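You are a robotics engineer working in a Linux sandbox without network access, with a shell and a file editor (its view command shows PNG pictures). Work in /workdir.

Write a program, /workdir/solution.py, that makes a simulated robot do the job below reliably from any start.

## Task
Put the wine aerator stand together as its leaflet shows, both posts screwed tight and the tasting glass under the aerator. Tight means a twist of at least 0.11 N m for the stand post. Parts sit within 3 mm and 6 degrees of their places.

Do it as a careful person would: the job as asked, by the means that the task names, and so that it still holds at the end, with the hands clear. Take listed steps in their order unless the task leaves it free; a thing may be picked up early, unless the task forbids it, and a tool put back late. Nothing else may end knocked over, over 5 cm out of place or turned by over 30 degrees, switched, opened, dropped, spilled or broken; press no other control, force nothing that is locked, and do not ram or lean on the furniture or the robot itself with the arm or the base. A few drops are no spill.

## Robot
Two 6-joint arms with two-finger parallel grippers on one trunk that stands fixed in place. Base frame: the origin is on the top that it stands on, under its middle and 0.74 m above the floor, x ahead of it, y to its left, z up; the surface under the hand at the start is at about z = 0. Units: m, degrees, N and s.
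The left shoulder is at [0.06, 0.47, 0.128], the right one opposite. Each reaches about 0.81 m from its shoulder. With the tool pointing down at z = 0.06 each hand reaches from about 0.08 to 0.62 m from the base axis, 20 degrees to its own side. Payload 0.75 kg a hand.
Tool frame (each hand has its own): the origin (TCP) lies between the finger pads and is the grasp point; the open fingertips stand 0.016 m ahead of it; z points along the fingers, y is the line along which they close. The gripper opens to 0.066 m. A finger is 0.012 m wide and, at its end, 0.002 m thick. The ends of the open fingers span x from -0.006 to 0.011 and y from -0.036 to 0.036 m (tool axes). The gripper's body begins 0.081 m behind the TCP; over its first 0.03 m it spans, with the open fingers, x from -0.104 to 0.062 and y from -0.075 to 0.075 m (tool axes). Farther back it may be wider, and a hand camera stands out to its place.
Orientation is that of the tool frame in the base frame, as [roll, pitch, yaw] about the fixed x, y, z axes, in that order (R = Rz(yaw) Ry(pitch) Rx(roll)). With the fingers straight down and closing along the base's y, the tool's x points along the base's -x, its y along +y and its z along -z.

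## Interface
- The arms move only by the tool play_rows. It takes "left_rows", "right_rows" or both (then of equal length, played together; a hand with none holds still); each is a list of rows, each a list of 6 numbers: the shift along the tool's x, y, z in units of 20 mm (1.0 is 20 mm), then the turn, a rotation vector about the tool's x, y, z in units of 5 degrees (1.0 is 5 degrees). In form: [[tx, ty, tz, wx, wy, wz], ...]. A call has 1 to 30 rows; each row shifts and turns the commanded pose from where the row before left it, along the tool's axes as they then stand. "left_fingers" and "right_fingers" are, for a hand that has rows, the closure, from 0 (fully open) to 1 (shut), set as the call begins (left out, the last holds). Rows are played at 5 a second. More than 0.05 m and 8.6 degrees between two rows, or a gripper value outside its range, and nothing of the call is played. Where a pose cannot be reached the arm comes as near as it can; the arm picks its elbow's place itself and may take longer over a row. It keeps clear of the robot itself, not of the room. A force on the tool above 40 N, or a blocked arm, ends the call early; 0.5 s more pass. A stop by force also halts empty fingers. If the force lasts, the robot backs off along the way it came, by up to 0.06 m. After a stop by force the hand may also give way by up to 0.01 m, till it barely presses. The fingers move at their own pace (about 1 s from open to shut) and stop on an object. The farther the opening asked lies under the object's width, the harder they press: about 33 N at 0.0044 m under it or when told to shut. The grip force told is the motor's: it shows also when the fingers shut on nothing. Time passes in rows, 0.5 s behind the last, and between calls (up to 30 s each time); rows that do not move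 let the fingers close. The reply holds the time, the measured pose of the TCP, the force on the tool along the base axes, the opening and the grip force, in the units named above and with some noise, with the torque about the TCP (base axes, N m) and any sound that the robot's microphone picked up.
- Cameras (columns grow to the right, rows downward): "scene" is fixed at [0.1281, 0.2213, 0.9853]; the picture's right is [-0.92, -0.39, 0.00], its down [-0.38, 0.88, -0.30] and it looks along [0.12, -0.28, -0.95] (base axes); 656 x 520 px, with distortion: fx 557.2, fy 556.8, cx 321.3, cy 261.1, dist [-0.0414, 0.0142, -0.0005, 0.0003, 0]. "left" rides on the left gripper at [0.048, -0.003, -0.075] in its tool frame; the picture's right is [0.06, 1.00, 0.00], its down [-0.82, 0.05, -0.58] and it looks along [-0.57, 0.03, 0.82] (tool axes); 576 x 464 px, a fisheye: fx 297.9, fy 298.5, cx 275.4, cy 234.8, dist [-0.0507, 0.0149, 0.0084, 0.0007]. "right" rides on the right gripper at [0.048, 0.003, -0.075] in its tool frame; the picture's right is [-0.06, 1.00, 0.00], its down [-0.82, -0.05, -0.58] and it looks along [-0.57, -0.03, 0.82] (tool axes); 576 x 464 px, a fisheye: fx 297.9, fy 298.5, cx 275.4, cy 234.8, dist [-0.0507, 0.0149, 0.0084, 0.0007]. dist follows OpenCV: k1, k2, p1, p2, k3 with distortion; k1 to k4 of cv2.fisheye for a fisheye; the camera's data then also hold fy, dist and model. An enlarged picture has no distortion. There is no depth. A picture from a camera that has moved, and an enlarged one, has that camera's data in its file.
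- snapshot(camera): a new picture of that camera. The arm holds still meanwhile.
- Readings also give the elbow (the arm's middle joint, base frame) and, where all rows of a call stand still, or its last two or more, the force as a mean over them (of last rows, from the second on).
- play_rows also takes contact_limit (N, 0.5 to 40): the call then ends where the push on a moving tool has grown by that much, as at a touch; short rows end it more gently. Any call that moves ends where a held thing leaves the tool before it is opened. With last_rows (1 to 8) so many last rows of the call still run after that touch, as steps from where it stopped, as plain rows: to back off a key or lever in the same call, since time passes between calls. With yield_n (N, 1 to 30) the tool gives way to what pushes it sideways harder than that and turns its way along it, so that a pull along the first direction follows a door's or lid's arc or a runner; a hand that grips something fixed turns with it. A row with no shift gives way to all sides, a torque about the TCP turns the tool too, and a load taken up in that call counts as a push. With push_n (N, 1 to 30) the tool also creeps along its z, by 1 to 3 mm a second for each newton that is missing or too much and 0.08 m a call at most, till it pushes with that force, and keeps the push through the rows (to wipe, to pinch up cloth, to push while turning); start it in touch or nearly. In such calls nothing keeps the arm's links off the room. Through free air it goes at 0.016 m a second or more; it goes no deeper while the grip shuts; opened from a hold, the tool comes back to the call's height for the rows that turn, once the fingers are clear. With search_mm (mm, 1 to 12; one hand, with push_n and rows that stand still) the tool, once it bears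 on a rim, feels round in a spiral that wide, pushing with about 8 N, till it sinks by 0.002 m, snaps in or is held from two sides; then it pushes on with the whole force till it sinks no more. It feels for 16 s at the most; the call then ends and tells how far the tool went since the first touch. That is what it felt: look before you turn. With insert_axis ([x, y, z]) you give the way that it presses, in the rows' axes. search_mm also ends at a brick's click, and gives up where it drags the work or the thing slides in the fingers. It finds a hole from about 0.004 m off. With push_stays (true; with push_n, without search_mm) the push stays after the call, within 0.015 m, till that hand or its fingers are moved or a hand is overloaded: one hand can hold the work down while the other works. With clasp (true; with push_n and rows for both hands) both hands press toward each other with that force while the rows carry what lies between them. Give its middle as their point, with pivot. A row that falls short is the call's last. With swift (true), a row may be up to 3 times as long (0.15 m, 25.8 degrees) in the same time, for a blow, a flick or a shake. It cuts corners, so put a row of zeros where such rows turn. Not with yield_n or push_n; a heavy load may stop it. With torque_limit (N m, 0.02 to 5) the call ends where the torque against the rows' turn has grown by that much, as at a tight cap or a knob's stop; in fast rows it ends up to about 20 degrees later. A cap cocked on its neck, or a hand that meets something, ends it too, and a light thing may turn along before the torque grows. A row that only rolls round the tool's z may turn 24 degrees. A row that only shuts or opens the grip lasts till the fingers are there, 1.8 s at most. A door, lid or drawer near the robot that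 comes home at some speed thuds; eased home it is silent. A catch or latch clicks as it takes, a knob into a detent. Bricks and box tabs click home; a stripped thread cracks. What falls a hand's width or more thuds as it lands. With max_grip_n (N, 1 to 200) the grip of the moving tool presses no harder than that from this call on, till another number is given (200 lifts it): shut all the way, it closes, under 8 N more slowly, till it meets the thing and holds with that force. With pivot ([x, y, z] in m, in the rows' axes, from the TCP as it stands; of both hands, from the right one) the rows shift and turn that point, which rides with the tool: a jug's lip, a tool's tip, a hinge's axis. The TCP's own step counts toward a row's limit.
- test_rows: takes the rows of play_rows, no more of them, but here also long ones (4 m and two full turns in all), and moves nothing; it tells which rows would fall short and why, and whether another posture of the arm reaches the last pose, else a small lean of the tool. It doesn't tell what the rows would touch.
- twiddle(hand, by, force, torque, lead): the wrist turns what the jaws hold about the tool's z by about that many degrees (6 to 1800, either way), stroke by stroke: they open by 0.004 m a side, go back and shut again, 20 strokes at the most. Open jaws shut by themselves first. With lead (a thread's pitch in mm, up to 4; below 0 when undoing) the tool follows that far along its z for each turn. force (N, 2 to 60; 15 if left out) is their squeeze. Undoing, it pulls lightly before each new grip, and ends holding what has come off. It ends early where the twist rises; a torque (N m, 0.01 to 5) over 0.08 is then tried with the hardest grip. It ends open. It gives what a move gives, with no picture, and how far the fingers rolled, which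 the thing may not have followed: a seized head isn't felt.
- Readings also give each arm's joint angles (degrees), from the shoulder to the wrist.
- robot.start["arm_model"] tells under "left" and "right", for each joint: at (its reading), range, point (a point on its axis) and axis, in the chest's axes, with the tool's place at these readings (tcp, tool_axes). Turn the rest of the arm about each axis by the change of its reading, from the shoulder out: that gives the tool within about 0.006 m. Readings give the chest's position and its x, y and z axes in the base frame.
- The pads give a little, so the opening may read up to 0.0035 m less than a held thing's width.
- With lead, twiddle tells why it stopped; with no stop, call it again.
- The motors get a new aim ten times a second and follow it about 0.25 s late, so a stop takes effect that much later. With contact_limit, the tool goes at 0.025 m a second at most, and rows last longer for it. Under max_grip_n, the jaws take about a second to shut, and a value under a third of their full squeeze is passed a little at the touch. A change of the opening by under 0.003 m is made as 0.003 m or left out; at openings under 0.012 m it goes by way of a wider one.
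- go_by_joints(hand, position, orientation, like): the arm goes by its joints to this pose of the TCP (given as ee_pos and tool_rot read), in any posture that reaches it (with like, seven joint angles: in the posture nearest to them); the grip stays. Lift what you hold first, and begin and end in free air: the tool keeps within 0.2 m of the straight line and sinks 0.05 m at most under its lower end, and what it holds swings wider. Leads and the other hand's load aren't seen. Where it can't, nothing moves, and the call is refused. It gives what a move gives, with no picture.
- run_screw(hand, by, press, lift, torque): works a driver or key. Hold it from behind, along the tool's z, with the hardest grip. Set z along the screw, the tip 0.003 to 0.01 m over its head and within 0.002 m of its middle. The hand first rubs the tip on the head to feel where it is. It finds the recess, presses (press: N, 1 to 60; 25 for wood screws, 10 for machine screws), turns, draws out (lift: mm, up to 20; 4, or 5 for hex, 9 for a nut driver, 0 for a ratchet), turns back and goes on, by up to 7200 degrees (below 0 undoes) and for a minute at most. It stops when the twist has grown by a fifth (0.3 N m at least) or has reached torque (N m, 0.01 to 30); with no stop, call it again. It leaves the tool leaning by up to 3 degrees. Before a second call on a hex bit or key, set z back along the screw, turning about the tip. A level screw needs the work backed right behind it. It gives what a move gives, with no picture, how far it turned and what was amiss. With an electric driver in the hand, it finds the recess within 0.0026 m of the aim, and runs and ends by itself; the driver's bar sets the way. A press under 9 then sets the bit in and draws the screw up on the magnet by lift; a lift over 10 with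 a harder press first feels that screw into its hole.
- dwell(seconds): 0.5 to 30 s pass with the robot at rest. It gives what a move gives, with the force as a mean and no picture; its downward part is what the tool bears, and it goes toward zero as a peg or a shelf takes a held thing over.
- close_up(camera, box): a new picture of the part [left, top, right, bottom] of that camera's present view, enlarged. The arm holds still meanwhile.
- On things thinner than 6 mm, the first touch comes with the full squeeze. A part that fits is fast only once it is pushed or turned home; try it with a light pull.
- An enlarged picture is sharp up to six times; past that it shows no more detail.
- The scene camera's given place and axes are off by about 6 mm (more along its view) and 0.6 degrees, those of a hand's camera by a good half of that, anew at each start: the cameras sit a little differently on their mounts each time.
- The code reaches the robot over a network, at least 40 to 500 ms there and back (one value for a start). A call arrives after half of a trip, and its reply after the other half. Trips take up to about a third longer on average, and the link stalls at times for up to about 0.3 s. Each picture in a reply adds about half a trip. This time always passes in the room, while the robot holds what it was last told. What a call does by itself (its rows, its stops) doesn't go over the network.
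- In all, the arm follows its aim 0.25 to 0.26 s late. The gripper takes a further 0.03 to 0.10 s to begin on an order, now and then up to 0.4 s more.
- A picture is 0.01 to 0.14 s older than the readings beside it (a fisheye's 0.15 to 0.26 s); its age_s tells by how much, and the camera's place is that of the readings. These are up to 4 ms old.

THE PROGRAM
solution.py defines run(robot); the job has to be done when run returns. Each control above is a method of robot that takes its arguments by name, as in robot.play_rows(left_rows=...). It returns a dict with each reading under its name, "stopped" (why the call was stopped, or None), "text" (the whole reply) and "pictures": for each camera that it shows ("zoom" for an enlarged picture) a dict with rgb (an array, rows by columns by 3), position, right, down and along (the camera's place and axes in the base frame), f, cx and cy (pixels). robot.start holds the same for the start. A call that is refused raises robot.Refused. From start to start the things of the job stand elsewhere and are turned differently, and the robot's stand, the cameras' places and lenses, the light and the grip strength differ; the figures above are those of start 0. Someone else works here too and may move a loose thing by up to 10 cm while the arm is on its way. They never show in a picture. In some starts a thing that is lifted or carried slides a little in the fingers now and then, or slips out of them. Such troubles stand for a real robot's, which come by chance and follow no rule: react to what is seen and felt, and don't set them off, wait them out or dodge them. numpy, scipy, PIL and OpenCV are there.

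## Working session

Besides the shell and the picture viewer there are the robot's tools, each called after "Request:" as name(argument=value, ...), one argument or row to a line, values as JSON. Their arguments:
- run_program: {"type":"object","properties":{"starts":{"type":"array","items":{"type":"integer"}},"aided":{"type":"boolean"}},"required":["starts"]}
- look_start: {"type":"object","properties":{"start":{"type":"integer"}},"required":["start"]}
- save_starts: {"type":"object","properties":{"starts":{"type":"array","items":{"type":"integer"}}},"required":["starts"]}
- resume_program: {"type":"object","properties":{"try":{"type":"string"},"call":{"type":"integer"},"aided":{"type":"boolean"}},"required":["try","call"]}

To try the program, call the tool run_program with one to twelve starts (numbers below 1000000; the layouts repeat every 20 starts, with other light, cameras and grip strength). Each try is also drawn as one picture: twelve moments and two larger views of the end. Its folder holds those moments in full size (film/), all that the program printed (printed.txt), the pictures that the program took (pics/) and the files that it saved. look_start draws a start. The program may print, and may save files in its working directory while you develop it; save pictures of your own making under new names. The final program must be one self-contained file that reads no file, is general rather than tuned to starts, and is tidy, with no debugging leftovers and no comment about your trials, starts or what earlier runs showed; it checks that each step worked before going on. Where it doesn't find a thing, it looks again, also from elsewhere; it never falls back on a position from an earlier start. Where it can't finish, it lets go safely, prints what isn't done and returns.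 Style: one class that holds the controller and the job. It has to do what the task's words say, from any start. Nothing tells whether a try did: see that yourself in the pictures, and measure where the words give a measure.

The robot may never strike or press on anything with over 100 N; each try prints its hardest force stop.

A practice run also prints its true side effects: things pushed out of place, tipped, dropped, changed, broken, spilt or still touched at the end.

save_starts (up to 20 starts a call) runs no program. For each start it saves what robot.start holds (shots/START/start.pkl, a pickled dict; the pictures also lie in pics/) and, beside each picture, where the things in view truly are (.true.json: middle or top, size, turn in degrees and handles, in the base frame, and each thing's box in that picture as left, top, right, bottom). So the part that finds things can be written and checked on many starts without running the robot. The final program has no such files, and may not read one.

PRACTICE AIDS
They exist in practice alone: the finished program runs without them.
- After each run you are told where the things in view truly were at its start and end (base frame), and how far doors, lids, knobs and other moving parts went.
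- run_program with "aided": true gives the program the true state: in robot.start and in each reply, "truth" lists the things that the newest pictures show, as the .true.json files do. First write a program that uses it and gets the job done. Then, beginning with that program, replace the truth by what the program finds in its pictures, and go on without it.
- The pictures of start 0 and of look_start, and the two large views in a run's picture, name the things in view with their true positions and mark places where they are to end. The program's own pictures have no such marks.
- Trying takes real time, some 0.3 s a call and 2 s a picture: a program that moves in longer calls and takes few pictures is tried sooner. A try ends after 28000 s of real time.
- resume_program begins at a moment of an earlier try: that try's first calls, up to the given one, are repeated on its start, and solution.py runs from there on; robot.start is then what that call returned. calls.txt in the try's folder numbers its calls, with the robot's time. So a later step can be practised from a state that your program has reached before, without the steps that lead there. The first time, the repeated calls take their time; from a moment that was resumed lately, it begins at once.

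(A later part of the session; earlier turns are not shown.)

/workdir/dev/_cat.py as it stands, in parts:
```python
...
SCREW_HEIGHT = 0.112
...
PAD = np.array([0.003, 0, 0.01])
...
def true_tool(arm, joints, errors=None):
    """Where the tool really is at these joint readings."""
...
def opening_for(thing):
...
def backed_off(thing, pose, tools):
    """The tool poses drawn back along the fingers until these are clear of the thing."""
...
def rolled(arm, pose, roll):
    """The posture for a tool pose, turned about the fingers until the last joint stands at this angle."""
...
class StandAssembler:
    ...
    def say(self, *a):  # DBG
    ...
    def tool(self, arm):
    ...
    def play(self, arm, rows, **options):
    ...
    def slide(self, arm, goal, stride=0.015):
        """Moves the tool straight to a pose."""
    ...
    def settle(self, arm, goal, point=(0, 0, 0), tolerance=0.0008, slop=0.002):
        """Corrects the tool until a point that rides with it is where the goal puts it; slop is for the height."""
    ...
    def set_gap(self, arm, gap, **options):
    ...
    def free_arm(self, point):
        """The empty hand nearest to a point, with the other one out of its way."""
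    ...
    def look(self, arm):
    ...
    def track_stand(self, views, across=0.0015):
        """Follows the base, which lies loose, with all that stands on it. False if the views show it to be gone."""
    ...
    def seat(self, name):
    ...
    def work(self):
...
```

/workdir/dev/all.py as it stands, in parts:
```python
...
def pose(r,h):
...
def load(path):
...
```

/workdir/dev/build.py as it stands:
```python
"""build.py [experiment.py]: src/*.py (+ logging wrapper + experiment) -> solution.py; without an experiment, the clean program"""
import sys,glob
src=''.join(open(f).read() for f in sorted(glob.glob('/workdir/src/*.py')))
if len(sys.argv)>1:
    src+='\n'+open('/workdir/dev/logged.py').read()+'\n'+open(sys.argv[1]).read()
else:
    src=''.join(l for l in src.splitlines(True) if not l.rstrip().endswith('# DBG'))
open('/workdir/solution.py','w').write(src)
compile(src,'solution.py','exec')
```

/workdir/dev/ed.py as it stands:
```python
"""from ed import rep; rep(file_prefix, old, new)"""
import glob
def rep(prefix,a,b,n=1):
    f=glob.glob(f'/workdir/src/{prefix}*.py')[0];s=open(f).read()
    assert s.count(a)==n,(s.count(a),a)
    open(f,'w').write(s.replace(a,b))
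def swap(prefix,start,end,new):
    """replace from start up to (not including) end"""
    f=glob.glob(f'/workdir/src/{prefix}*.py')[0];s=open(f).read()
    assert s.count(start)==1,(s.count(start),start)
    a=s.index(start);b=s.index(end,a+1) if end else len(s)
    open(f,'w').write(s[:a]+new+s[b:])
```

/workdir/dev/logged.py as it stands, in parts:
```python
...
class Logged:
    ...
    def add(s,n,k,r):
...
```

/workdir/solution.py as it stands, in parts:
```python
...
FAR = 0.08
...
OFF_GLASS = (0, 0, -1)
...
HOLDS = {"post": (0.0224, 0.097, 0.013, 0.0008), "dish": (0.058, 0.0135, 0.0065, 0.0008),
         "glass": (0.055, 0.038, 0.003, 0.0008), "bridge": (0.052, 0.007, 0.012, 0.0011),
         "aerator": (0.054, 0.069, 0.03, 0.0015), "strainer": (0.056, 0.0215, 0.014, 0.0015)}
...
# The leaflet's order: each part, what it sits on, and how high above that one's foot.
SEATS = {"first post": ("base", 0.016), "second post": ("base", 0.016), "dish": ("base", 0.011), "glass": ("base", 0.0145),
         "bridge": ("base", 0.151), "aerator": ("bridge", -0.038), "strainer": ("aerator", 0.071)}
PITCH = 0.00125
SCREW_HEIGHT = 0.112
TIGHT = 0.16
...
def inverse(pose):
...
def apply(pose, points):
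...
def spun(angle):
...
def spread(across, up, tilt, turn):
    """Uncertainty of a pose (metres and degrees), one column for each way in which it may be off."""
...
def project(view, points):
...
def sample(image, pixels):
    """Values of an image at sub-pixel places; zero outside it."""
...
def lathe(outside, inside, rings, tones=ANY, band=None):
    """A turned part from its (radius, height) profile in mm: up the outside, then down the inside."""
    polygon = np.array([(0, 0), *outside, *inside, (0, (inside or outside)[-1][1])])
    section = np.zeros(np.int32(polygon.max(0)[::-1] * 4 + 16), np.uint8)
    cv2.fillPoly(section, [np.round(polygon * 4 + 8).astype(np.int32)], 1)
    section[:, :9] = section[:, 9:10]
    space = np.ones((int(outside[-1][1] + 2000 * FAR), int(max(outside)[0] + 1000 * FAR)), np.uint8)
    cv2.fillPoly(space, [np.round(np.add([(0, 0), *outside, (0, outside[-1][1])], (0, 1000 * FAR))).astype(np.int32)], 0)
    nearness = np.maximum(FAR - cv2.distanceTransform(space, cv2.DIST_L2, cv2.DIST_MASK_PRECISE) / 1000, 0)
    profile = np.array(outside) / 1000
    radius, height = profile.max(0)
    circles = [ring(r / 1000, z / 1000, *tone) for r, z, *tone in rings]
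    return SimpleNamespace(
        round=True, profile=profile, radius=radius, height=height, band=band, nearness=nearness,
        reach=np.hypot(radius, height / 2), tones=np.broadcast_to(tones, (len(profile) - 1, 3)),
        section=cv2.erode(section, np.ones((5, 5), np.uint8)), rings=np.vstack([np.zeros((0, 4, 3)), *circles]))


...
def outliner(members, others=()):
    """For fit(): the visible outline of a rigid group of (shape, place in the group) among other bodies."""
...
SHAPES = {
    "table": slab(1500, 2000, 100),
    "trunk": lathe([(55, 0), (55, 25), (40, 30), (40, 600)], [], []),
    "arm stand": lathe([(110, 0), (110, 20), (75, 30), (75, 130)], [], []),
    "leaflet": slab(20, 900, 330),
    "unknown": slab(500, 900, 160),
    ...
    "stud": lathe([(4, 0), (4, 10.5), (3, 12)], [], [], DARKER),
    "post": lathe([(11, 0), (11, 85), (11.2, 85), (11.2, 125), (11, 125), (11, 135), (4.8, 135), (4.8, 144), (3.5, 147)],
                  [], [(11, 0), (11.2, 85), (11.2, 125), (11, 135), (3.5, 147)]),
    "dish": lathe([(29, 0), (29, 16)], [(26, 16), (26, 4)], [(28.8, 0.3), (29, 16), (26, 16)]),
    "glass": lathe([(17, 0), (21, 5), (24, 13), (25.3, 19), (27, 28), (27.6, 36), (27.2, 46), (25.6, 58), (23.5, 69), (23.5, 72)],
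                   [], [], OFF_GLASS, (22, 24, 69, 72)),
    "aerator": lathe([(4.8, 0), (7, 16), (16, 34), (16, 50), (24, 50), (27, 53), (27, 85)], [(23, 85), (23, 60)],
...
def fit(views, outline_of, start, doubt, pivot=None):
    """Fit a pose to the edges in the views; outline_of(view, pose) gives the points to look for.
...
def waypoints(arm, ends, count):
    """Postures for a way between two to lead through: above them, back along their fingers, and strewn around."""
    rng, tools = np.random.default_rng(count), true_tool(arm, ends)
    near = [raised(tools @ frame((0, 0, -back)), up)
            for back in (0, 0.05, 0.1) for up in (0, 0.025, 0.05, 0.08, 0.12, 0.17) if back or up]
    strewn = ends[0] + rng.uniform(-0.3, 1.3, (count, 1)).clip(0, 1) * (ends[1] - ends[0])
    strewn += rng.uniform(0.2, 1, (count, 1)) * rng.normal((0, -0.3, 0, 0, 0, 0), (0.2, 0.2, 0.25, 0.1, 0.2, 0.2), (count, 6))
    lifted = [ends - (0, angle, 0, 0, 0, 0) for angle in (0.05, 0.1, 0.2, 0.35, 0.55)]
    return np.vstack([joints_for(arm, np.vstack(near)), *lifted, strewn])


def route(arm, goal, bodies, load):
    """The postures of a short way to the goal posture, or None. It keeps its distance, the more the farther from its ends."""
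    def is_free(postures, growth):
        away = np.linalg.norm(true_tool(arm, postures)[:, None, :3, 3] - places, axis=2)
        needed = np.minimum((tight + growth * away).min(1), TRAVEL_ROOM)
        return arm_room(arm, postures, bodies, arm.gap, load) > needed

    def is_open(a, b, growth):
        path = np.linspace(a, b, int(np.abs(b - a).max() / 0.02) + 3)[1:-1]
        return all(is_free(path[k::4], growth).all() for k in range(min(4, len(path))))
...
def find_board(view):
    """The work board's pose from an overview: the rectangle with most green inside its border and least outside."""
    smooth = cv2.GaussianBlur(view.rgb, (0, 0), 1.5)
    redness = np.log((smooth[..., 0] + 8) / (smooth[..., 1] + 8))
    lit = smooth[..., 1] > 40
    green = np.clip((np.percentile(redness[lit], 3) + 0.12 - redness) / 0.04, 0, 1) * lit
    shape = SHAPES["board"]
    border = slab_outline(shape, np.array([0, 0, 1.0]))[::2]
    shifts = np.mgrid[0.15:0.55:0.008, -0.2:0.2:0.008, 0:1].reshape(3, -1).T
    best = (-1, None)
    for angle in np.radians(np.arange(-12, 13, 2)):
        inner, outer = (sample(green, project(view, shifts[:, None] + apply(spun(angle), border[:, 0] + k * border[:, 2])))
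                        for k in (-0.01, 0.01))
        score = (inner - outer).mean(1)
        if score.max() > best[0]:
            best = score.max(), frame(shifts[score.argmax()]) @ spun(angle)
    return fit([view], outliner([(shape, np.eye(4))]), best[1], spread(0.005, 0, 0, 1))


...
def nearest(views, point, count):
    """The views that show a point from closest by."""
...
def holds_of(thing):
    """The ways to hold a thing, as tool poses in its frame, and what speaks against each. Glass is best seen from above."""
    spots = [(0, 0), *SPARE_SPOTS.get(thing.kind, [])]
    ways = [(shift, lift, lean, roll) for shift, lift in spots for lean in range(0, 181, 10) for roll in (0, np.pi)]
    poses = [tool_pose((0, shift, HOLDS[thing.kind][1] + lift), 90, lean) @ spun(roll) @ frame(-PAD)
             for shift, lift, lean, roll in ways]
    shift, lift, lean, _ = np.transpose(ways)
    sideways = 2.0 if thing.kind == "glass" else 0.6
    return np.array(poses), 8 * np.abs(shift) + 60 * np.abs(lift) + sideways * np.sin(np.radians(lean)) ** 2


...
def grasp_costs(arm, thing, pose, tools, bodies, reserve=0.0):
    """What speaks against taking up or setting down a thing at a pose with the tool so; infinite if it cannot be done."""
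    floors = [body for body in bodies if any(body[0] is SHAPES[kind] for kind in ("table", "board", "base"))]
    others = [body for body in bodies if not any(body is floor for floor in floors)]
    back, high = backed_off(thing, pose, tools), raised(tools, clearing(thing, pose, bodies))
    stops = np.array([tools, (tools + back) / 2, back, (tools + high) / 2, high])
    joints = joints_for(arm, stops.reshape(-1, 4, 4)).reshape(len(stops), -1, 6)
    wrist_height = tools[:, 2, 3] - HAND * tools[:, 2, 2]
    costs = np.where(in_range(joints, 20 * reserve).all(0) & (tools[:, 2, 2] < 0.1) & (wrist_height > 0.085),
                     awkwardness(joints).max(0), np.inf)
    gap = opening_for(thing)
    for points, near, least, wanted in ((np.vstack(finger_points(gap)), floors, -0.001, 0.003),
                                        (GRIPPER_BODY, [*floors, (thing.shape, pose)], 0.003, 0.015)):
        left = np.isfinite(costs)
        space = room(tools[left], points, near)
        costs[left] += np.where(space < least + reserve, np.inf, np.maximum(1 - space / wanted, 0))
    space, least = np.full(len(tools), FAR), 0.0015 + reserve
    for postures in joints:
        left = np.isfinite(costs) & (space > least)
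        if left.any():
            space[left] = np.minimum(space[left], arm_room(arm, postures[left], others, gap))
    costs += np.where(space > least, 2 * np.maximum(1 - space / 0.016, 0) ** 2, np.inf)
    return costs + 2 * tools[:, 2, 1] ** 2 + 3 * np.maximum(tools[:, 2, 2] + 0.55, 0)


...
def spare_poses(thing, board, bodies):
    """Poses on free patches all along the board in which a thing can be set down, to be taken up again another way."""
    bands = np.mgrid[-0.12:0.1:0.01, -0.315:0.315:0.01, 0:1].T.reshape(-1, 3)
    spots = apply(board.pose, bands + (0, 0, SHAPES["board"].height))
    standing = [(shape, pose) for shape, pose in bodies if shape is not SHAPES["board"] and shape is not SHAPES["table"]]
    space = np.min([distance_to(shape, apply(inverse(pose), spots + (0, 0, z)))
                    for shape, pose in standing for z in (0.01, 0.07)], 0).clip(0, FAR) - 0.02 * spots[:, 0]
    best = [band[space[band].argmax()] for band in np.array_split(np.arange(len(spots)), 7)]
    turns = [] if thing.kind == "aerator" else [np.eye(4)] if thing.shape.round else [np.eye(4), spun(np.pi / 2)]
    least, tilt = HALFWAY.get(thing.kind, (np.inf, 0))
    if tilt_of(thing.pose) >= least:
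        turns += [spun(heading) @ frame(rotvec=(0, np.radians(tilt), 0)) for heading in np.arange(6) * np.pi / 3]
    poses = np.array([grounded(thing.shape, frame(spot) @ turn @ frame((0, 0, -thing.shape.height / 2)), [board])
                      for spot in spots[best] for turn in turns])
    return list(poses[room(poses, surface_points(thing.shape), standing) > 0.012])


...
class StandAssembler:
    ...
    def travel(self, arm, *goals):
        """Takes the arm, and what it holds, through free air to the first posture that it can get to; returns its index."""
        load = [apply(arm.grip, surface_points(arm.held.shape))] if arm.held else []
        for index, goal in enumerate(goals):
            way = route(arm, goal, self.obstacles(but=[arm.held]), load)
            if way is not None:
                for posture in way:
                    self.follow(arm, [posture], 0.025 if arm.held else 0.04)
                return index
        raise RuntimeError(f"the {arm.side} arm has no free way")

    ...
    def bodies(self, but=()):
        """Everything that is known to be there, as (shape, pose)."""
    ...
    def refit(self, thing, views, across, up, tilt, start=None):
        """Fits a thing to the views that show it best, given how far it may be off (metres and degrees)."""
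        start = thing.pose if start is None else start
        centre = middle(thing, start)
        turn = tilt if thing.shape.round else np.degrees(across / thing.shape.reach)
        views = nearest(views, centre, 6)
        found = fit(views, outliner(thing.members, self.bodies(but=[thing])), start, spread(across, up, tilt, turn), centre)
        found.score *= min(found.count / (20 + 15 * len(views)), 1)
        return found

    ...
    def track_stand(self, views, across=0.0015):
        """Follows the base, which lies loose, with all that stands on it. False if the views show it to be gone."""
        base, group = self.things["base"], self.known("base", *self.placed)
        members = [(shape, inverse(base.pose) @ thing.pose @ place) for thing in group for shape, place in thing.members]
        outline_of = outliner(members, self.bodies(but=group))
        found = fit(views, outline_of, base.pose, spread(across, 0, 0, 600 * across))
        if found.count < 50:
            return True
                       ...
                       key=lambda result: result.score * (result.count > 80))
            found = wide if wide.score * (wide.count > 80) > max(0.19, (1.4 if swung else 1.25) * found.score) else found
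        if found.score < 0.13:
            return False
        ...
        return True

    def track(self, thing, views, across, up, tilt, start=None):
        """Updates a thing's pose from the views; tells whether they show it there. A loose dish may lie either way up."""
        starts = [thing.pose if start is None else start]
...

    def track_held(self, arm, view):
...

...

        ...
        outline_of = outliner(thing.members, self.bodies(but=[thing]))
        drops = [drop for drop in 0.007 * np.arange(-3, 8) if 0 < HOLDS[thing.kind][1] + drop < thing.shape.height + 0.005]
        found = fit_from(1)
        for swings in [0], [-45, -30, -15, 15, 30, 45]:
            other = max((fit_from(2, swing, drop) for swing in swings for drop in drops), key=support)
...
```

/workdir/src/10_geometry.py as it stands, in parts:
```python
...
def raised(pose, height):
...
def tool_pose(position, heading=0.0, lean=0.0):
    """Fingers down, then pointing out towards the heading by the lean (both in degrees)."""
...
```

```bash
cd /workdir/dev; python3 - <<'E'
from ed import rep,swap
swap('00','SEATS = {"first post"','PITCH =','''SEATS = {"first post": ("base", 0.016), "second post": ("base", 0.016), "dish": ("base", 0.011),
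         "glass": ("base", 0.0145), "bridge": ("base", 0.151), "aerator": ("bridge", -0.038),
         "strainer": ("aerator", 0.071)}
''')
rep('20','''    cv2.fillPoly(space, [np.round(np.add([(0, 0), *outside, (0, outside[-1][1])], (0, 1000 * FAR))).astype(np.int32)], 0)
''','''    hull = np.add([(0, 0), *outside, (0, outside[-1][1])], (0, 1000 * FAR))
    cv2.fillPoly(space, [np.round(hull).astype(np.int32)], 0)
''')
rep('20','''(11, 135), (4.8, 135), (4.8, 144), (3.5, 147)],
                  [], [(11, 0)''','''(11, 135), (4.8, 135), (4.8, 144),
                   (3.5, 147)], [], [(11, 0)''')
rep('20','''(25.6, 58), (23.5, 69), (23.5, 72)],
                   [], [], OFF_GLASS''','''(25.6, 58),
                    (23.5, 69), (23.5, 72)], [], [], OFF_GLASS''')
rep('40','''    strewn += rng.uniform(0.2, 1, (count, 1)) * rng.normal((0, -0.3, 0, 0, 0, 0), (0.2, 0.2, 0.25, 0.1, 0.2, 0.2), (count, 6))
''','''    strewn += rng.uniform(0.2, 1, (count, 1)) * rng.normal(
        (0, -0.3, 0, 0, 0, 0), (0.2, 0.2, 0.25, 0.1, 0.2, 0.2), (count, 6))
''')
rep('40','The postures of a short way to the goal posture, or None. It keeps its distance, the more the farther from its ends.','The postures of a short way to the goal posture, or None. It keeps more distance the farther from its ends.')
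rep('50','''        inner, outer = (sample(green, project(view, shifts[:, None] + apply(spun(angle), border[:, 0] + k * border[:, 2])))
                        for k in (-0.01, 0.01))
''','''        points = shifts[:, None] + apply(spun(angle), border[:, 0])
        inner, outer = (sample(green, project(view, points + apply(spun(angle), k * border[:, 2])))
                        for k in (-0.01, 0.01))
''')
rep('55','The ways to hold a thing, as tool poses in its frame, and what speaks against each. Glass is best seen from above.','The ways to hold a thing, as tool poses in its frame, and what speaks against each.')
rep('55','''    sideways = 2.0 if thing.kind == "glass" else 0.6
''','''    sideways = 2.0 if thing.kind == "glass" else 0.6  # glass is hard to see from the side
''')
rep('55','What speaks against taking up or setting down a thing at a pose with the tool so; infinite if it cannot be done.','What speaks against taking up or setting down a thing with the tool so; infinite if it cannot be done.')
rep('55','''    standing = [(shape, pose) for shape, pose in bodies if shape is not SHAPES["board"] and shape is not SHAPES["table"]]
''','''    standing = [body for body in bodies if body[0] is not SHAPES["board"] and body[0] is not SHAPES["table"]]
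''')
rep('60','Takes the arm, and what it holds, through free air to the first posture that it can get to; returns its index.','Takes the arm and its load through free air to the first posture that it can get to; returns its index.')
rep('60','''        views = nearest(views, centre, 6)
        found = fit(views, outliner(thing.members, self.bodies(but=[thing])), start, spread(across, up, tilt, turn), centre)
''','''        views, outline_of = nearest(views, centre, 6), outliner(thing.members, self.bodies(but=[thing]))
        found = fit(views, outline_of, start, spread(across, up, tilt, turn), centre)
''')
rep('60','''        members = [(shape, inverse(base.pose) @ thing.pose @ place) for thing in group for shape, place in thing.members]
''','''        members = [(shape, inverse(base.pose) @ part.pose @ place) for part in group for shape, place in part.members]
''')
rep('60','''            found = wide if wide.score * (wide.count > 80) > max(0.19, (1.4 if swung else 1.25) * found.score) else found
''','''            if wide.count > 80 and wide.score > max(0.19, (1.4 if swung else 1.25) * found.score):
                found = wide
''')
rep('60',"Updates a thing's pose from the views; tells whether they show it there. A loose dish may lie either way up.","Updates a thing's pose from the views; tells whether they show it. A loose dish may lie either way up.")
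rep('60','''        drops = [drop for drop in 0.007 * np.arange(-3, 8) if 0 < HOLDS[thing.kind][1] + drop < thing.shape.height + 0.005]
''','''        drops = [drop for drop in 0.007 * np.arange(-3, 8)
                 if 0 < HOLDS[thing.kind][1] + drop < thing.shape.height + 0.005]
''')
import re,glob
for f in sorted(glob.glob('/workdir/src/*.py'))[1:]:
    s=open(f).read();open(f,'w').write('\n\n'+s.lstrip('\n'))
for f in sorted(glob.glob('/workdir/src/*.py')):
    s=open(f).read();open(f,'w').write(s.rstrip('\n')+'\n')
E
python3 build.py; cd ..; awk 'length>120{print NR": "$0}' solution.py; python3 - <<'E'
import re
s=open('/workdir/solution.py').read()
print(re.findall(r'\n{4,}',s), len(s.splitlines()))
E
sed -n '/^class StandAssembler/,/def tool(/p' solution.py
```

```text
[] 1790
class StandAssembler:
    """Drives both arms and does the job."""

    def __init__(self, robot):
        self.robot = robot
        self.arms = [make_arm(side, robot.start) for side in ("left", "right")]
        self.things = {}
        self.placed = []
        self.holders = []
        self.first_stud = 0.0
        self.surveys = 0
        self.setbacks = 0
        self.searched = False
        self.trouble = None

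    # ------------------------------------------------------------ moving

    def take_readings(self, reply):
        for arm in self.arms:
            joints = backward(arm.shoulder, read_pose(reply, arm.side))
            band = np.inf if arm.pressing else friction_band(joints)
            arm.slack = np.clip(arm.slack - (joints - arm.joints), -band, band)
            arm.joints, arm.gap = joints, reply[f"{arm.side}_finger_gap"]
        return reply

    def tool(self, arm):
```

Request:
run_program(
  starts=[100,101,102,103,104,105,106,107,108,109,110,111],
)

```text
start 100: the program ran to its end; ended at 1358 s after 690 calls; force stops 0; side effects: none; picture: runs/026_start100/film.png
truly, at the start (base frame, m): steel drip dish middle [0.23, 0.171, 0.018], turned -107.0 degrees; stemless tasting glass middle [0.191, 0.051, 0.046], turned 41.0 degrees; oak bridge middle [0.429, -0.23, 0.026], turned -90.0 degrees; wine aerator middle [0.275, -0.249, 0.03], turned -178.0 degrees; sediment strainer middle [0.204, -0.301, 0.023], turned 33.0 degrees; stand post middle [0.414, 0.17, 0.084], turned -90.0 degrees; stand post middle [0.414, 0.255, 0.084], turned -90.0 degrees; slate stand base middle [0.324, 0.0, 0.024], turned -90.0 degrees; aerator stand work board middle [0.344, 0.0, 0.031], turned -90.0 degrees; aerator stand leaflet middle [0.632, -0.013, 0.133], turned -90.0 degrees
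truly, at the end (base frame, m): steel drip dish middle [0.323, 0.002, 0.029], turned -155.0 degrees; stemless tasting glass middle [0.322, 0.002, 0.061], turned 117.0 degrees; oak bridge middle [0.322, 0.002, 0.167], turned -89.0 degrees; wine aerator middle [0.321, 0.001, 0.166], turned 47.0 degrees; sediment strainer middle [0.32, 0.0, 0.207], turned 64.0 degrees; stand post middle [0.321, 0.064, 0.1], turned -103.0 degrees; stand post middle [0.323, -0.06, 0.1], turned -122.0 degrees; sealed tea tin middle [0.154, 0.645, 0.011], turned -90.0 degrees; chocolate carton middle [0.034, 0.645, 0.01], turned -90.0 degrees
The stand is put together.

start 101: the program ran to its end; ended at 1293 s after 722 calls; force stops 0; side effects: none; picture: runs/026_start101/film.png
truly, at the start (base frame, m): steel drip dish middle [0.184, 0.067, 0.018], turned -57.0 degrees; stemless tasting glass middle [0.12, 0.227, 0.028], turned 80.0 degrees; oak bridge middle [0.429, -0.23, 0.026], turned -90.0 degrees; wine aerator middle [0.213, -0.111, 0.053], turned 159.0 degrees; sediment strainer middle [0.252, -0.258, 0.023], turned 121.0 degrees; stand post middle [0.414, 0.17, 0.084], turned -90.0 degrees; stand post middle [0.414, 0.255, 0.084], turned -90.0 degrees; slate stand base middle [0.324, 0.0, 0.024], turned -90.0 degrees; aerator stand work board middle [0.344, 0.0, 0.031], turned -90.0 degrees; aerator stand leaflet middle [0.625, 0.054, 0.133], turned -90.0 degrees
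truly, at the end (base frame, m): steel drip dish middle [0.321, -0.002, 0.029], turned -109.0 degrees; stemless tasting glass middle [0.322, -0.002, 0.061], turned -130.0 degrees; oak bridge middle [0.322, -0.002, 0.167], turned -91.0 degrees; wine aerator middle [0.321, -0.002, 0.166], turned 177.0 degrees; sediment strainer middle [0.321, -0.002, 0.207], turned 169.0 degrees; stand post middle [0.324, 0.06, 0.1], turned -108.0 degrees; stand post middle [0.321, -0.064, 0.1], turned -126.0 degrees
The stand is put together.

start 102: the program ran to its end; ended at 1491 s after 743 calls; force stops 0; side effects: none; picture: runs/026_start102/film.png
truly, at the start (base frame, m): steel drip dish middle [0.131, 0.077, 0.018], turned -25.0 degrees; stemless tasting glass middle [0.136, 0.23, 0.046], turned 103.0 degrees; oak bridge middle [0.379, -0.23, 0.026], turned -90.0 degrees; wine aerator middle [0.167, -0.272, 0.053], turned -145.0 degrees; sediment strainer middle [0.169, -0.021, 0.023], turned -168.0 degrees; stand post middle [0.364, 0.17, 0.084], turned -90.0 degrees; stand post middle [0.364, 0.255, 0.084], turned -90.0 degrees; slate stand base middle [0.274, 0.0, 0.024], turned -90.0 degrees; aerator stand work board middle [0.294, 0.0, 0.031], turned -90.0 degrees; aerator stand leaflet middle [0.577, -0.001, 0.133], turned -89.0 degrees
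truly, at the end (base frame, m): steel drip dish middle [0.274, -0.002, 0.029], turned 10.0 degrees; stemless tasting glass middle [0.273, -0.002, 0.061], turned 36.0 degrees; oak bridge middle [0.273, -0.002, 0.167], turned -91.0 degrees; wine aerator middle [0.274, -0.003, 0.166], turned -121.0 degrees; sediment strainer middle [0.273, -0.003, 0.207], turned 125.0 degrees; stand post middle [0.272, -0.064, 0.1], turned 107.0 degrees; stand post middle [0.275, 0.06, 0.1], turned 53.0 degrees; sealed tea tin middle [0.104, 0.645, 0.011], turned -90.0 degrees
The stand is put together.

start 103: the program ran to its end; ended at 1069 s after 636 calls; force stops 0; side effects: none; picture: runs/026_start103/film.png
truly, at the start (base frame, m): steel drip dish middle [0.288, 0.186, 0.018], turned 96.0 degrees; stemless tasting glass middle [0.183, 0.145, 0.046], turned 70.0 degrees; oak bridge middle [0.429, -0.23, 0.026], turned -90.0 degrees; wine aerator middle [0.206, -0.009, 0.053], turned -123.0 degrees; sediment strainer middle [0.197, -0.265, 0.023], turned -153.0 degrees; stand post middle [0.414, 0.17, 0.084], turned -90.0 degrees; stand post middle [0.414, 0.255, 0.084], turned -90.0 degrees; slate stand base middle [0.324, 0.0, 0.024], turned -90.0 degrees; aerator stand work board middle [0.344, 0.0, 0.031], turned -90.0 degrees; aerator stand leaflet middle [0.632, -0.084, 0.133], turned -92.0 degrees
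truly, at the end (base frame, m): steel drip dish middle [0.325, 0.001, 0.029], turned 82.0 degrees; stemless tasting glass middle [0.324, 0.001, 0.061], turned 74.0 degrees; oak bridge middle [0.324, 0.001, 0.167], turned -89.0 degrees; wine aerator middle [0.325, 0.0, 0.166], turned -119.0 degrees; sediment strainer middle [0.326, 0.0, 0.207], turned -178.0 degrees; stand post middle [0.323, 0.063, 0.1], turned -111.0 degrees; stand post middle [0.325, -0.061, 0.1], turned -140.0 degrees
The stand is put together.

start 104: the program ran to its end; ended at 1188 s after 645 calls; force stops 0; side effects: none; picture: runs/026_start104/film.png
truly, at the start (base frame, m): steel drip dish middle [0.186, 0.18, 0.018], turned 21.0 degrees; stemless tasting glass middle [0.234, 0.085, 0.046], turned -170.0 degrees; oak bridge middle [0.429, -0.28, 0.026], turned -90.0 degrees; wine aerator middle [0.216, -0.113, 0.053], turned 51.0 degrees; sediment strainer middle [0.244, -0.33, 0.023], turned -56.0 degrees; stand post middle [0.414, 0.12, 0.084], turned -90.0 degrees; stand post middle [0.414, 0.205, 0.084], turned -90.0 degrees; slate stand base middle [0.324, -0.05, 0.024], turned -90.0 degrees; aerator stand work board middle [0.344, -0.05, 0.031], turned -90.0 degrees; aerator stand leaflet middle [0.63, -0.033, 0.133], turned -88.0 degrees
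truly, at the end (base frame, m): steel drip dish middle [0.327, -0.046, 0.029], turned -54.0 degrees; stemless tasting glass middle [0.326, -0.047, 0.061], turned 175.0 degrees; oak bridge middle [0.326, -0.047, 0.167], turned -91.0 degrees; wine aerator middle [0.326, -0.046, 0.166], turned 71.0 degrees; sediment strainer middle [0.326, -0.046, 0.207], turned -36.0 degrees; stand post middle [0.326, 0.015, 0.1], turned -112.0 degrees; stand post middle [0.325, -0.109, 0.1], turned -156.0 degrees; sealed tea tin middle [0.154, 0.595, 0.011], turned -90.0 degrees
The stand is put together.

start 105: the program ran to its end; ended at 1045 s after 632 calls; force stops 0; side effects: none; picture: runs/026_start105/film.png
truly, at the start (base frame, m): steel drip dish middle [0.186, 0.228, 0.018], turned 7.0 degrees; stemless tasting glass middle [0.279, 0.176, 0.046], turned -131.0 degrees; oak bridge middle [0.429, -0.23, 0.026], turned -90.0 degrees; wine aerator middle [0.193, 0.115, 0.053], turned -173.0 degrees; sediment strainer middle [0.245, -0.25, 0.023], turned 16.0 degrees; stand post middle [0.414, 0.17, 0.084], turned -90.0 degrees; stand post middle [0.414, 0.255, 0.084], turned -90.0 degrees; slate stand base middle [0.324, 0.0, 0.024], turned -90.0 degrees; aerator stand work board middle [0.344, 0.0, 0.031], turned -90.0 degrees; aerator stand leaflet middle [0.632, -0.012, 0.133], turned -89.0 degrees
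truly, at the end (base frame, m): steel drip dish middle [0.323, 0.001, 0.029], turned -56.0 degrees; stemless tasting glass middle [0.324, 0.002, 0.061], turned -155.0 degrees; oak bridge middle [0.323, 0.002, 0.167], turned -89.0 degrees; wine aerator middle [0.323, 0.002, 0.166], turned -164.0 degrees; sediment strainer middle [0.324, 0.003, 0.207], turned 60.0 degrees; stand post middle [0.323, 0.064, 0.1], turned -132.0 degrees; stand post middle [0.324, -0.06, 0.1], turned -119.0 degrees; sealed tea tin middle [0.154, 0.645, 0.011], turned -90.0 degrees; chocolate carton middle [0.034, 0.645, 0.01], turned -90.0 degrees
The stand is put together.

start 106: the program ran to its end; ended at 1186 s after 721 calls; force stops 0; side effects: none; picture: runs/026_start106/film.png
truly, at the start (base frame, m): steel drip dish middle [0.216, -0.126, 0.018], turned 126.0 degrees; stemless tasting glass middle [0.22, 0.02, 0.046], turned 84.0 degrees; oak bridge middle [0.429, -0.28, 0.026], turned -90.0 degrees; wine aerator middle [0.196, -0.34, 0.053], turned 131.0 degrees; sediment strainer middle [0.234, -0.251, 0.023], turned 2.0 degrees; stand post middle [0.414, 0.12, 0.084], turned -90.0 degrees; stand post middle [0.414, 0.205, 0.084], turned -90.0 degrees; slate stand base middle [0.324, -0.05, 0.024], turned -90.0 degrees; aerator stand work board middle [0.344, -0.05, 0.031], turned -90.0 degrees; aerator stand leaflet middle [0.636, -0.065, 0.133], turned -91.0 degrees
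truly, at the end (base frame, m): steel drip dish middle [0.322, -0.049, 0.029], turned 122.0 degrees; stemless tasting glass middle [0.323, -0.05, 0.061], turned 134.0 degrees; oak bridge middle [0.322, -0.05, 0.167], turned -89.0 degrees; wine aerator middle [0.322, -0.051, 0.166], turned 167.0 degrees; sediment strainer middle [0.321, -0.052, 0.207], turned 8.0 degrees; stand post middle [0.321, 0.012, 0.1], turned -115.0 degrees; stand post middle [0.323, -0.112, 0.1], turned -119.0 degrees; sealed tea tin middle [0.154, 0.595, 0.011], turned -90.0 degrees; chocolate carton middle [0.034, 0.595, 0.01], turned -90.0 degrees
The stand is put together.

start 107: the program ran to its end; ended at 896 s after 545 calls; force stops 0; side effects: none; picture: runs/026_start107/film.png
truly, at the start (base frame, m): steel drip dish middle [0.274, 0.17, 0.018], turned -90.0 degrees; stemless tasting glass middle [0.267, 0.276, 0.046], turned -79.0 degrees; oak bridge middle [0.429, -0.23, 0.026], turned -90.0 degrees; wine aerator middle [0.207, -0.256, 0.053], turned -157.0 degrees; sediment strainer middle [0.24, -0.356, 0.023], turned -116.0 degrees; stand post middle [0.414, 0.17, 0.084], turned -90.0 degrees; stand post middle [0.414, 0.255, 0.084], turned -90.0 degrees; slate stand base middle [0.324, 0.0, 0.024], turned -90.0 degrees; aerator stand work board middle [0.344, 0.0, 0.031], turned -90.0 degrees; aerator stand leaflet middle [0.629, 0.0, 0.133], turned -90.0 degrees
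truly, at the end (base frame, m): steel drip dish middle [0.322, 0.002, 0.029], turned -110.0 degrees; stemless tasting glass middle [0.322, 0.001, 0.061], turned -98.0 degrees; oak bridge middle [0.322, 0.001, 0.167], turned -90.0 degrees; wine aerator middle [0.322, 0.001, 0.166], turned -136.0 degrees; sediment strainer middle [0.323, 0.003, 0.207], turned -65.0 degrees; stand post middle [0.322, 0.064, 0.1], turned -110.0 degrees; stand post middle [0.323, -0.06, 0.1], turned -123.0 degrees; sealed tea tin middle [0.154, 0.645, 0.011], turned -90.0 degrees; chocolate carton middle [0.034, 0.645, 0.01], turned -90.0 degrees
The stand is put together.

start 108: the program ran to its end; ended at 995 s after 640 calls; force stops 1, the hardest at 42 N; side effects: none; picture: runs/026_start108/film.png
truly, at the start (base frame, m): steel drip dish middle [0.177, 0.141, 0.018], turned -160.0 degrees; stemless tasting glass middle [0.185, 0.246, 0.046], turned 113.0 degrees; oak bridge middle [0.429, -0.23, 0.026], turned -90.0 degrees; wine aerator middle [0.188, -0.061, 0.053], turned 9.0 degrees; sediment strainer middle [0.197, -0.268, 0.023], turned 160.0 degrees; stand post middle [0.414, 0.17, 0.084], turned -90.0 degrees; stand post middle [0.414, 0.255, 0.084], turned -90.0 degrees; slate stand base middle [0.324, 0.0, 0.024], turned -90.0 degrees; aerator stand work board middle [0.344, 0.0, 0.031], turned -90.0 degrees; aerator stand leaflet middle [0.622, -0.034, 0.133], turned -90.0 degrees
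truly, at the end (base frame, m): steel drip dish middle [0.319, 0.0, 0.029], turned -42.0 degrees; stemless tasting glass middle [0.319, 0.0, 0.061], turned 55.0 degrees; oak bridge middle [0.319, 0.001, 0.167], turned -88.0 degrees; wine aerator middle [0.319, 0.001, 0.166], turned 1.0 degrees; sediment strainer middle [0.318, 0.0, 0.207], turned 148.0 degrees; stand post middle [0.317, 0.063, 0.1], turned -107.0 degrees; stand post middle [0.321, -0.061, 0.1], turned -136.0 degrees; sealed tea tin middle [0.154, 0.645, 0.011], turned -90.0 degrees
The stand is put together.

start 109: the program ran to its end; ended at 1238 s after 682 calls; force stops 0; side effects: none; picture: runs/026_start109/film.png
truly, at the start (base frame, m): steel drip dish middle [0.125, -0.046, 0.017], turned -47.0 degrees; stemless tasting glass middle [0.135, 0.233, 0.046], turned -79.0 degrees; oak bridge middle [0.379, -0.23, 0.026], turned -90.0 degrees; wine aerator middle [0.234, -0.17, 0.055], turned -90.0 degrees; sediment strainer middle [0.198, -0.266, 0.023], turned -29.0 degrees; stand post middle [0.364, 0.17, 0.084], turned -90.0 degrees; stand post middle [0.364, 0.255, 0.084], turned -90.0 degrees; slate stand base middle [0.274, 0.0, 0.024], turned -90.0 degrees; aerator stand work board middle [0.294, 0.0, 0.031], turned -90.0 degrees; aerator stand leaflet middle [0.583, -0.029, 0.133], turned -92.0 degrees
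truly, at the end (base frame, m): steel drip dish middle [0.272, 0.001, 0.029], turned 65.0 degrees; stemless tasting glass middle [0.274, 0.0, 0.061], turned -131.0 degrees; oak bridge middle [0.272, 0.0, 0.167], turned -92.0 degrees; wine aerator middle [0.272, -0.001, 0.166], turned -92.0 degrees; sediment strainer middle [0.272, -0.001, 0.207], turned -31.0 degrees; stand post middle [0.275, 0.062, 0.1], turned -107.0 degrees; stand post middle [0.27, -0.062, 0.1], turned -127.0 degrees
The stand is put together.

start 110: the program ran to its end; ended at 1046 s after 551 calls; force stops 0; side effects: none; picture: runs/026_start110/film.png
truly, at the start (base frame, m): steel drip dish middle [0.229, 0.123, 0.018], turned 157.0 degrees; stemless tasting glass middle [0.192, -0.034, 0.046], turned 33.0 degrees; oak bridge middle [0.429, -0.28, 0.026], turned -90.0 degrees; wine aerator middle [0.183, -0.294, 0.053], turned 180.0 degrees; sediment strainer middle [0.279, -0.377, 0.023], turned -21.0 degrees; stand post middle [0.414, 0.12, 0.084], turned -90.0 degrees; stand post middle [0.414, 0.205, 0.084], turned -90.0 degrees; slate stand base middle [0.324, -0.05, 0.024], turned -90.0 degrees; aerator stand work board middle [0.344, -0.05, 0.031], turned -90.0 degrees; aerator stand leaflet middle [0.636, -0.08, 0.133], turned -90.0 degrees
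truly, at the end (base frame, m): steel drip dish middle [0.321, -0.05, 0.029], turned 141.0 degrees; stemless tasting glass middle [0.322, -0.05, 0.061], turned 22.0 degrees; oak bridge middle [0.322, -0.051, 0.167], turned -92.0 degrees; wine aerator middle [0.321, -0.052, 0.166], turned -151.0 degrees; sediment strainer middle [0.321, -0.053, 0.207], turned 13.0 degrees; stand post middle [0.323, 0.011, 0.1], turned -106.0 degrees; stand post middle [0.32, -0.113, 0.1], turned -104.0 degrees; sealed tea tin middle [0.154, 0.595, 0.011], turned -90.0 degrees
The stand is put together.

start 111: the program ran to its end; ended at 990 s after 624 calls; force stops 1, the hardest at 43 N; side effects: none; picture: runs/026_start111/film.png
truly, at the start (base frame, m): steel drip dish middle [0.225, 0.149, 0.018], turned 99.0 degrees; stemless tasting glass middle [0.217, -0.014, 0.046], turned -81.0 degrees; oak bridge middle [0.429, -0.23, 0.026], turned -90.0 degrees; wine aerator middle [0.191, -0.262, 0.053], turned 23.0 degrees; sediment strainer middle [0.171, -0.14, 0.021], turned -18.0 degrees; stand post middle [0.414, 0.17, 0.084], turned -90.0 degrees; stand post middle [0.414, 0.255, 0.084], turned -90.0 degrees; slate stand base middle [0.324, 0.0, 0.024], turned -90.0 degrees; aerator stand work board middle [0.344, 0.0, 0.031], turned -90.0 degrees; aerator stand leaflet middle [0.631, 0.001, 0.133], turned -88.0 degrees
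truly, at the end (base frame, m): steel drip dish middle [0.322, -0.001, 0.029], turned 41.0 degrees; stemless tasting glass middle [0.324, -0.001, 0.061], turned -70.0 degrees; oak bridge middle [0.322, -0.002, 0.167], turned -90.0 degrees; wine aerator middle [0.322, -0.001, 0.166], turned 38.0 degrees; sediment strainer middle [0.323, 0.0, 0.207], turned -126.0 degrees; stand post middle [0.322, 0.061, 0.1], turned -120.0 degrees; stand post middle [0.322, -0.063, 0.1], turned -124.0 degrees
The stand is put together.
```

```bash
cd /workdir; cp -r src /tmp/src_026; cp solution.py /tmp/solution_026.py; ls runs/026_start102; head -c 600 runs/026_start102/calls.txt; echo; sed -n 60,64p runs/026_start102/calls.txt | cut -c1-300; cat dev/screws.py; cd dev; export OMP_NUM_THREADS=1; python3 - <<'E'
import pickle,glob,os,re
for run in sorted(glob.glob('/workdir/runs/02[2345]_*')):
    last={}
    with open(run+'/log.pkl','rb') as f:
        while True:
            try: e=pickle.load(f)
            except EOFError: break
            T=e[2].get('truth',[]);b=[t for t in T if 'base' in t['name']]
            if b: last['b']=b[0]['yaw']
            for t in T:
                if 'post' in t['name'] and t['centre'][2]>.095 and b: last['L' if t['centre'][1]>b[0]['centre'][1] else 'R']=t['yaw']
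    print(os.path.basename(run)[:3]+'_'+run.split('start')[1],[round((last[k]-last['b']-90+180)%360-180) for k in 'RL' if k in last],end='; ')
E
```

```text
calls.txt
film
film.png
pics
printed.txt
solution.py
1 2.0 s play_rows
2 3.1 s play_rows
3 3.5 s snapshot
4 8.6 s play_rows
5 9.6 s play_rows
6 10.0 s snapshot
7 12.4 s play_rows
8 13.5 s play_rows
9 13.8 s snapshot
10 18.4 s play_rows
11 19.5 s play_rows
12 19.8 s snapshot
13 25.0 s play_rows
14 26.0 s play_rows
15 26.4 s snapshot
16 30.8 s play_rows
17 31.9 s play_rows
18 32.2 s snapshot
19 34.7 s play_rows
20 36.4 s play_rows
21 37.4 s play_rows
22 37.8 s snapshot
23 42.8 s play_rows
24 43.9 s play_rows
25 44.2 s snapshot
26 46.6 s play_rows
27 47.6 s play_rows
28 48.0 s snapshot
29 52.8 s play_rows
30 53.9 s play_rows
31 54.2 s snapshot
32 5
60 125.7 s play_rows
61 127.0 s play_rows
62 128.5 s play_rows
63 129.7 s play_rows
64 131.4 s play_rows
from at import *
import re
for run in sys.argv[1:]:
    R=Run(run);L=[l for l in open(f'/workdir/runs/{run}/debug.txt')];txt=re.sub(r'\n ',' ',''.join(L))
    for m in re.finditer(r'\[(\d+)\] stroke (\S+) \[(.*?)\]',txt):
        n=int(m[1]);i=R.shots(n)[0];T=R.raw[i][2].get('truth',[]);job=R.job(i);p=job.things[job.due() if 'post' in job.due() and R.job(n).due()==job.due() else R.job(n).due()].pose[:3,3]
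        b=[t for t in T if 'base' in t['name']];q=[t for t in T if 'post' in t['name']]
        tw=np.array(m[3].split(),float)
        if not b or not q: print(run[4:],n,tw);continue
        q=min(q,key=lambda t:np.linalg.norm(np.array(t['centre'][:2])-p[:2]));k=[k for k in q if 'turn' in k or 'yaw' in k][0]
        if tw.max()>.08 or '-a' in sys.argv: print(run[4:],n,m[2],'rel',(q[k]-b[0][k]+180)%360-180,'base',b[0][k],'z',q['centre'][2],len(tw),(tw[-9:]*100).astype(int))
print(q)
022_10 [-102, -104]; 022_13 [-123, -111]; 022_14 [-134, -134]; 022_15 [-105, -120]; 022_17 [-145, -105]; 022_18 [-123, -125]; 022_2 [-124, -42]; 022_4 [-149, -110]; 022_5 [-116, -112]; 022_6 [-144, -105]; 022_7 [-138, -110]; 022_9 [-146, -113]; 023_20 [-137, -108]; 023_21 [-133, -106]; 023_23 [-138, -121]; 023_24 [-151, -111]; 023_28 [-124, -124]; 023_29 [-156, -125]; 023_31 [-123, -104]; 023_32 [-120, -120]; 023_33 [-139, -114]; 023_35 [-105, -116]; 023_36 [-122, -120]; 023_39 [-124, -105]; 024_42 [0, -109]; 024_43 [-117, -91]; 024_45 [-54, 136]; 024_46 [-141, -112]; 024_47 [-119, -111]; 024_50 [51, -109]; 024_54 [-118, -106]; 024_57 [-124, 120]; 025_43 [-112, -126]; 025_45 [-115, -112]; 025_57 [-122, -43]; 025_61 [-129, -137]; 025_62 [-139, -109]; 025_64 [-157, -109]; 025_68 [-118, -130]; 025_71 [-133, -110]; 
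```

```bash
cd /workdir/dev; export OMP_NUM_THREADS=1; python3 - <<'E'
import glob,re,os,numpy as np
best=[]
for run in sorted(glob.glob('/workdir/runs/02[2345]_*')):
    txt=re.sub(r'\n ',' ',open(run+'/debug.txt').read());posts=[];cur=[]
    for l in txt.splitlines():
        m=re.match(r'\[(\d+)\] stroke (\S+) \[(.*?)\]',l)
        if m: cur.append((float(m[2]),np.array(m[3].split(),float)))
        elif 'PLAN' in l and cur: posts.append(cur);cur=[]
    out=[]
    for p in posts:
        pk=[max(np.convolve(t,np.ones(3)/3,'valid'),default=0) for f,t in p];free=np.median(p[0][1])
        best.append((max(pk),max(t.max() for f,t in p),free,p[0][0]))
        out.append(f"{len(p)}x "+'/'.join(f'{x*100:.0f}' for x in pk if x>.09))
    print(os.path.basename(run)[1:3]+'_'+run.split('start')[1],' '.join(out),end=' | ')
best=np.array(best);print();print(len(best));print(np.percentile(best,[0,5,25,50,75,100],axis=0).round(3))
E
python3 screws.py 022_start2 2>&1 | head -8
```

```text
22_10 4x 22 4x 22 | 22_13 4x 22 4x 19 | 22_14 4x 18 4x 19 | 22_15 4x 19 4x 16 | 22_17 4x 18 4x 23 | 22_18 4x 17 4x 22 | 22_2 4x 19 6x 14/18 | 22_4 4x 20 4x 25 | 22_5 4x 23 4x 18 | 22_6 4x 21 4x 23 | 22_7 4x 22 4x 20 | 22_9 4x 16 4x 19 | 23_20 4x 21 4x 16 | 23_21 4x 18 4x 24 | 23_23 4x 22 4x 19 | 23_24 4x 17 4x 18 | 23_28 4x 18 4x 17 | 23_29 4x 17 4x 20 | 23_31 4x 17 4x 19 | 23_32 4x 16 4x 22 | 23_33 4x 21 4x 18 | 23_35 4x 20 4x 21 | 23_36 4x 17 4x 16 | 23_39 4x 21 4x 18 | 24_42 4x 20 4x 21 | 24_43 4x 17 | 24_45 5x 26 4x 19 | 24_46 4x 22 4x 17 | 24_47 4x 23 4x 17 | 24_50 4x 19 4x 20 | 24_54 4x 18 4x 18 | 24_57 4x 21 4x 21 | 25_43 4x 19 4x 18 | 25_45 4x 24 4x 17 | 25_57 4x 20 4x 17 | 25_61 4x 17 4x 21 | 25_62 4x 21 4x 24 | 25_64 4x 19 4x 21 | 25_68 4x 21 4x 21 | 25_71 4x 17 4x 18 | 
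79
[[ 0.157  0.19  -0.01   0.052]
 [ 0.163  0.209  0.     0.062]
 [ 0.177  0.24   0.01   0.076]
 [ 0.193  0.27   0.02   0.086]
 [ 0.212  0.295  0.035  0.098]
 [ 0.257  0.37   0.06   0.13 ]]
start2 168 0.0783 rel -34.0 base -90.0 z 0.1 9 [ 7  5  6  3  3  6 20 21 17]
start2 320 0.11 rel 48.0 base -87.0 z 0.1 11 [ 0  5  5 10 10 15 17  8 11]
start2 332 0.11 rel 49.0 base -88.0 z 0.1 3 [14 17 22]
{'name': 'stand post', 'centre': [0.273, 0.067, 0.1], 'size': [0.022, 0.022, 0.147], 'yaw': -39.0, 'tilt': 0, 'foot_top_z': [0.026, 0.173]}
```

```bash
cd /workdir/dev; cat > gauge.py <<'E'
class Gauge(StandAssembler):
    def yaws(s,post):
        s.robot.snapshot(camera='scene');T=s.robot.truth;b=[t for t in T if 'base' in t['name']];q=[t for t in T if 'post' in t['name']]
        if not b or not q: return None
        q=min(q,key=lambda t:np.linalg.norm(np.array(t['centre'][:2])-post.pose[:2,3]))
        return int((q['yaw']-b[0]['yaw']+180)%360-180)
    def screw(s,name):
        super().screw(name);post=s.things[name];arm=s.free_arm(post.pose[:3,3]);out=[]
        grasp=lambda:true_tool(arm,rolled(arm,tool_pose(apply(post.pose,(0,0,SCREW_HEIGHT))),0))
        s.slide(arm,raised(grasp(),.06),.02);v=s.look(arm);s.track_stand([v],.003);post.pose=s.seat(name)
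        s.slide(arm,grasp(),.008);s.settle(arm,grasp(),PAD*(0,0,1),.0008,.004)
        out.append(f'yaw {s.yaws(post)}')
        for sign,lim in (1,.11),(-1,.11):
            for _ in range(3): s.play(arm,[[0,0,0,0,0,sign*.4]]*2)
            air=np.mean([-np.dot(s.play(arm,[[0,0,0,0,0,sign*.2]]*2)[arm.side+'_ft_torque'],s.tool(arm)[:3,2]) for _ in range(4)])
            s.set_gap(arm,0);j=arm.joints[5]
            r=s.play(arm,[[0,0,0,0,0,sign*.15]]*30,torque_limit=lim);t=-np.dot(r[arm.side+'_ft_torque'],s.tool(arm)[:3,2])-air;d=np.degrees(arm.joints[5]-j)
            s.say('GAUGE',r['text'][:400]);s.set_gap(arm,opening_for(post))
            out.append(f"{'on' if sign>0 else 'off'}: {'STOP' if r['stopped'] else 'no stop'} after {d:.0f}deg t={t:.2f} yaw {s.yaws(post)}")
        arm.slack=np.zeros(6);s.slide(arm,backed_off(post,post.pose,s.tool(arm)),.008);print(name,' | '.join(out))
    def due(s): return super().due() if len(s.placed)<2 else None
    def check_stand(s): pass
def run(robot):
    robot=Logged(robot);robot.job=Gauge(robot);robot.job.work()
E
python3 build.py gauge.py
```

```text
(no output)
```

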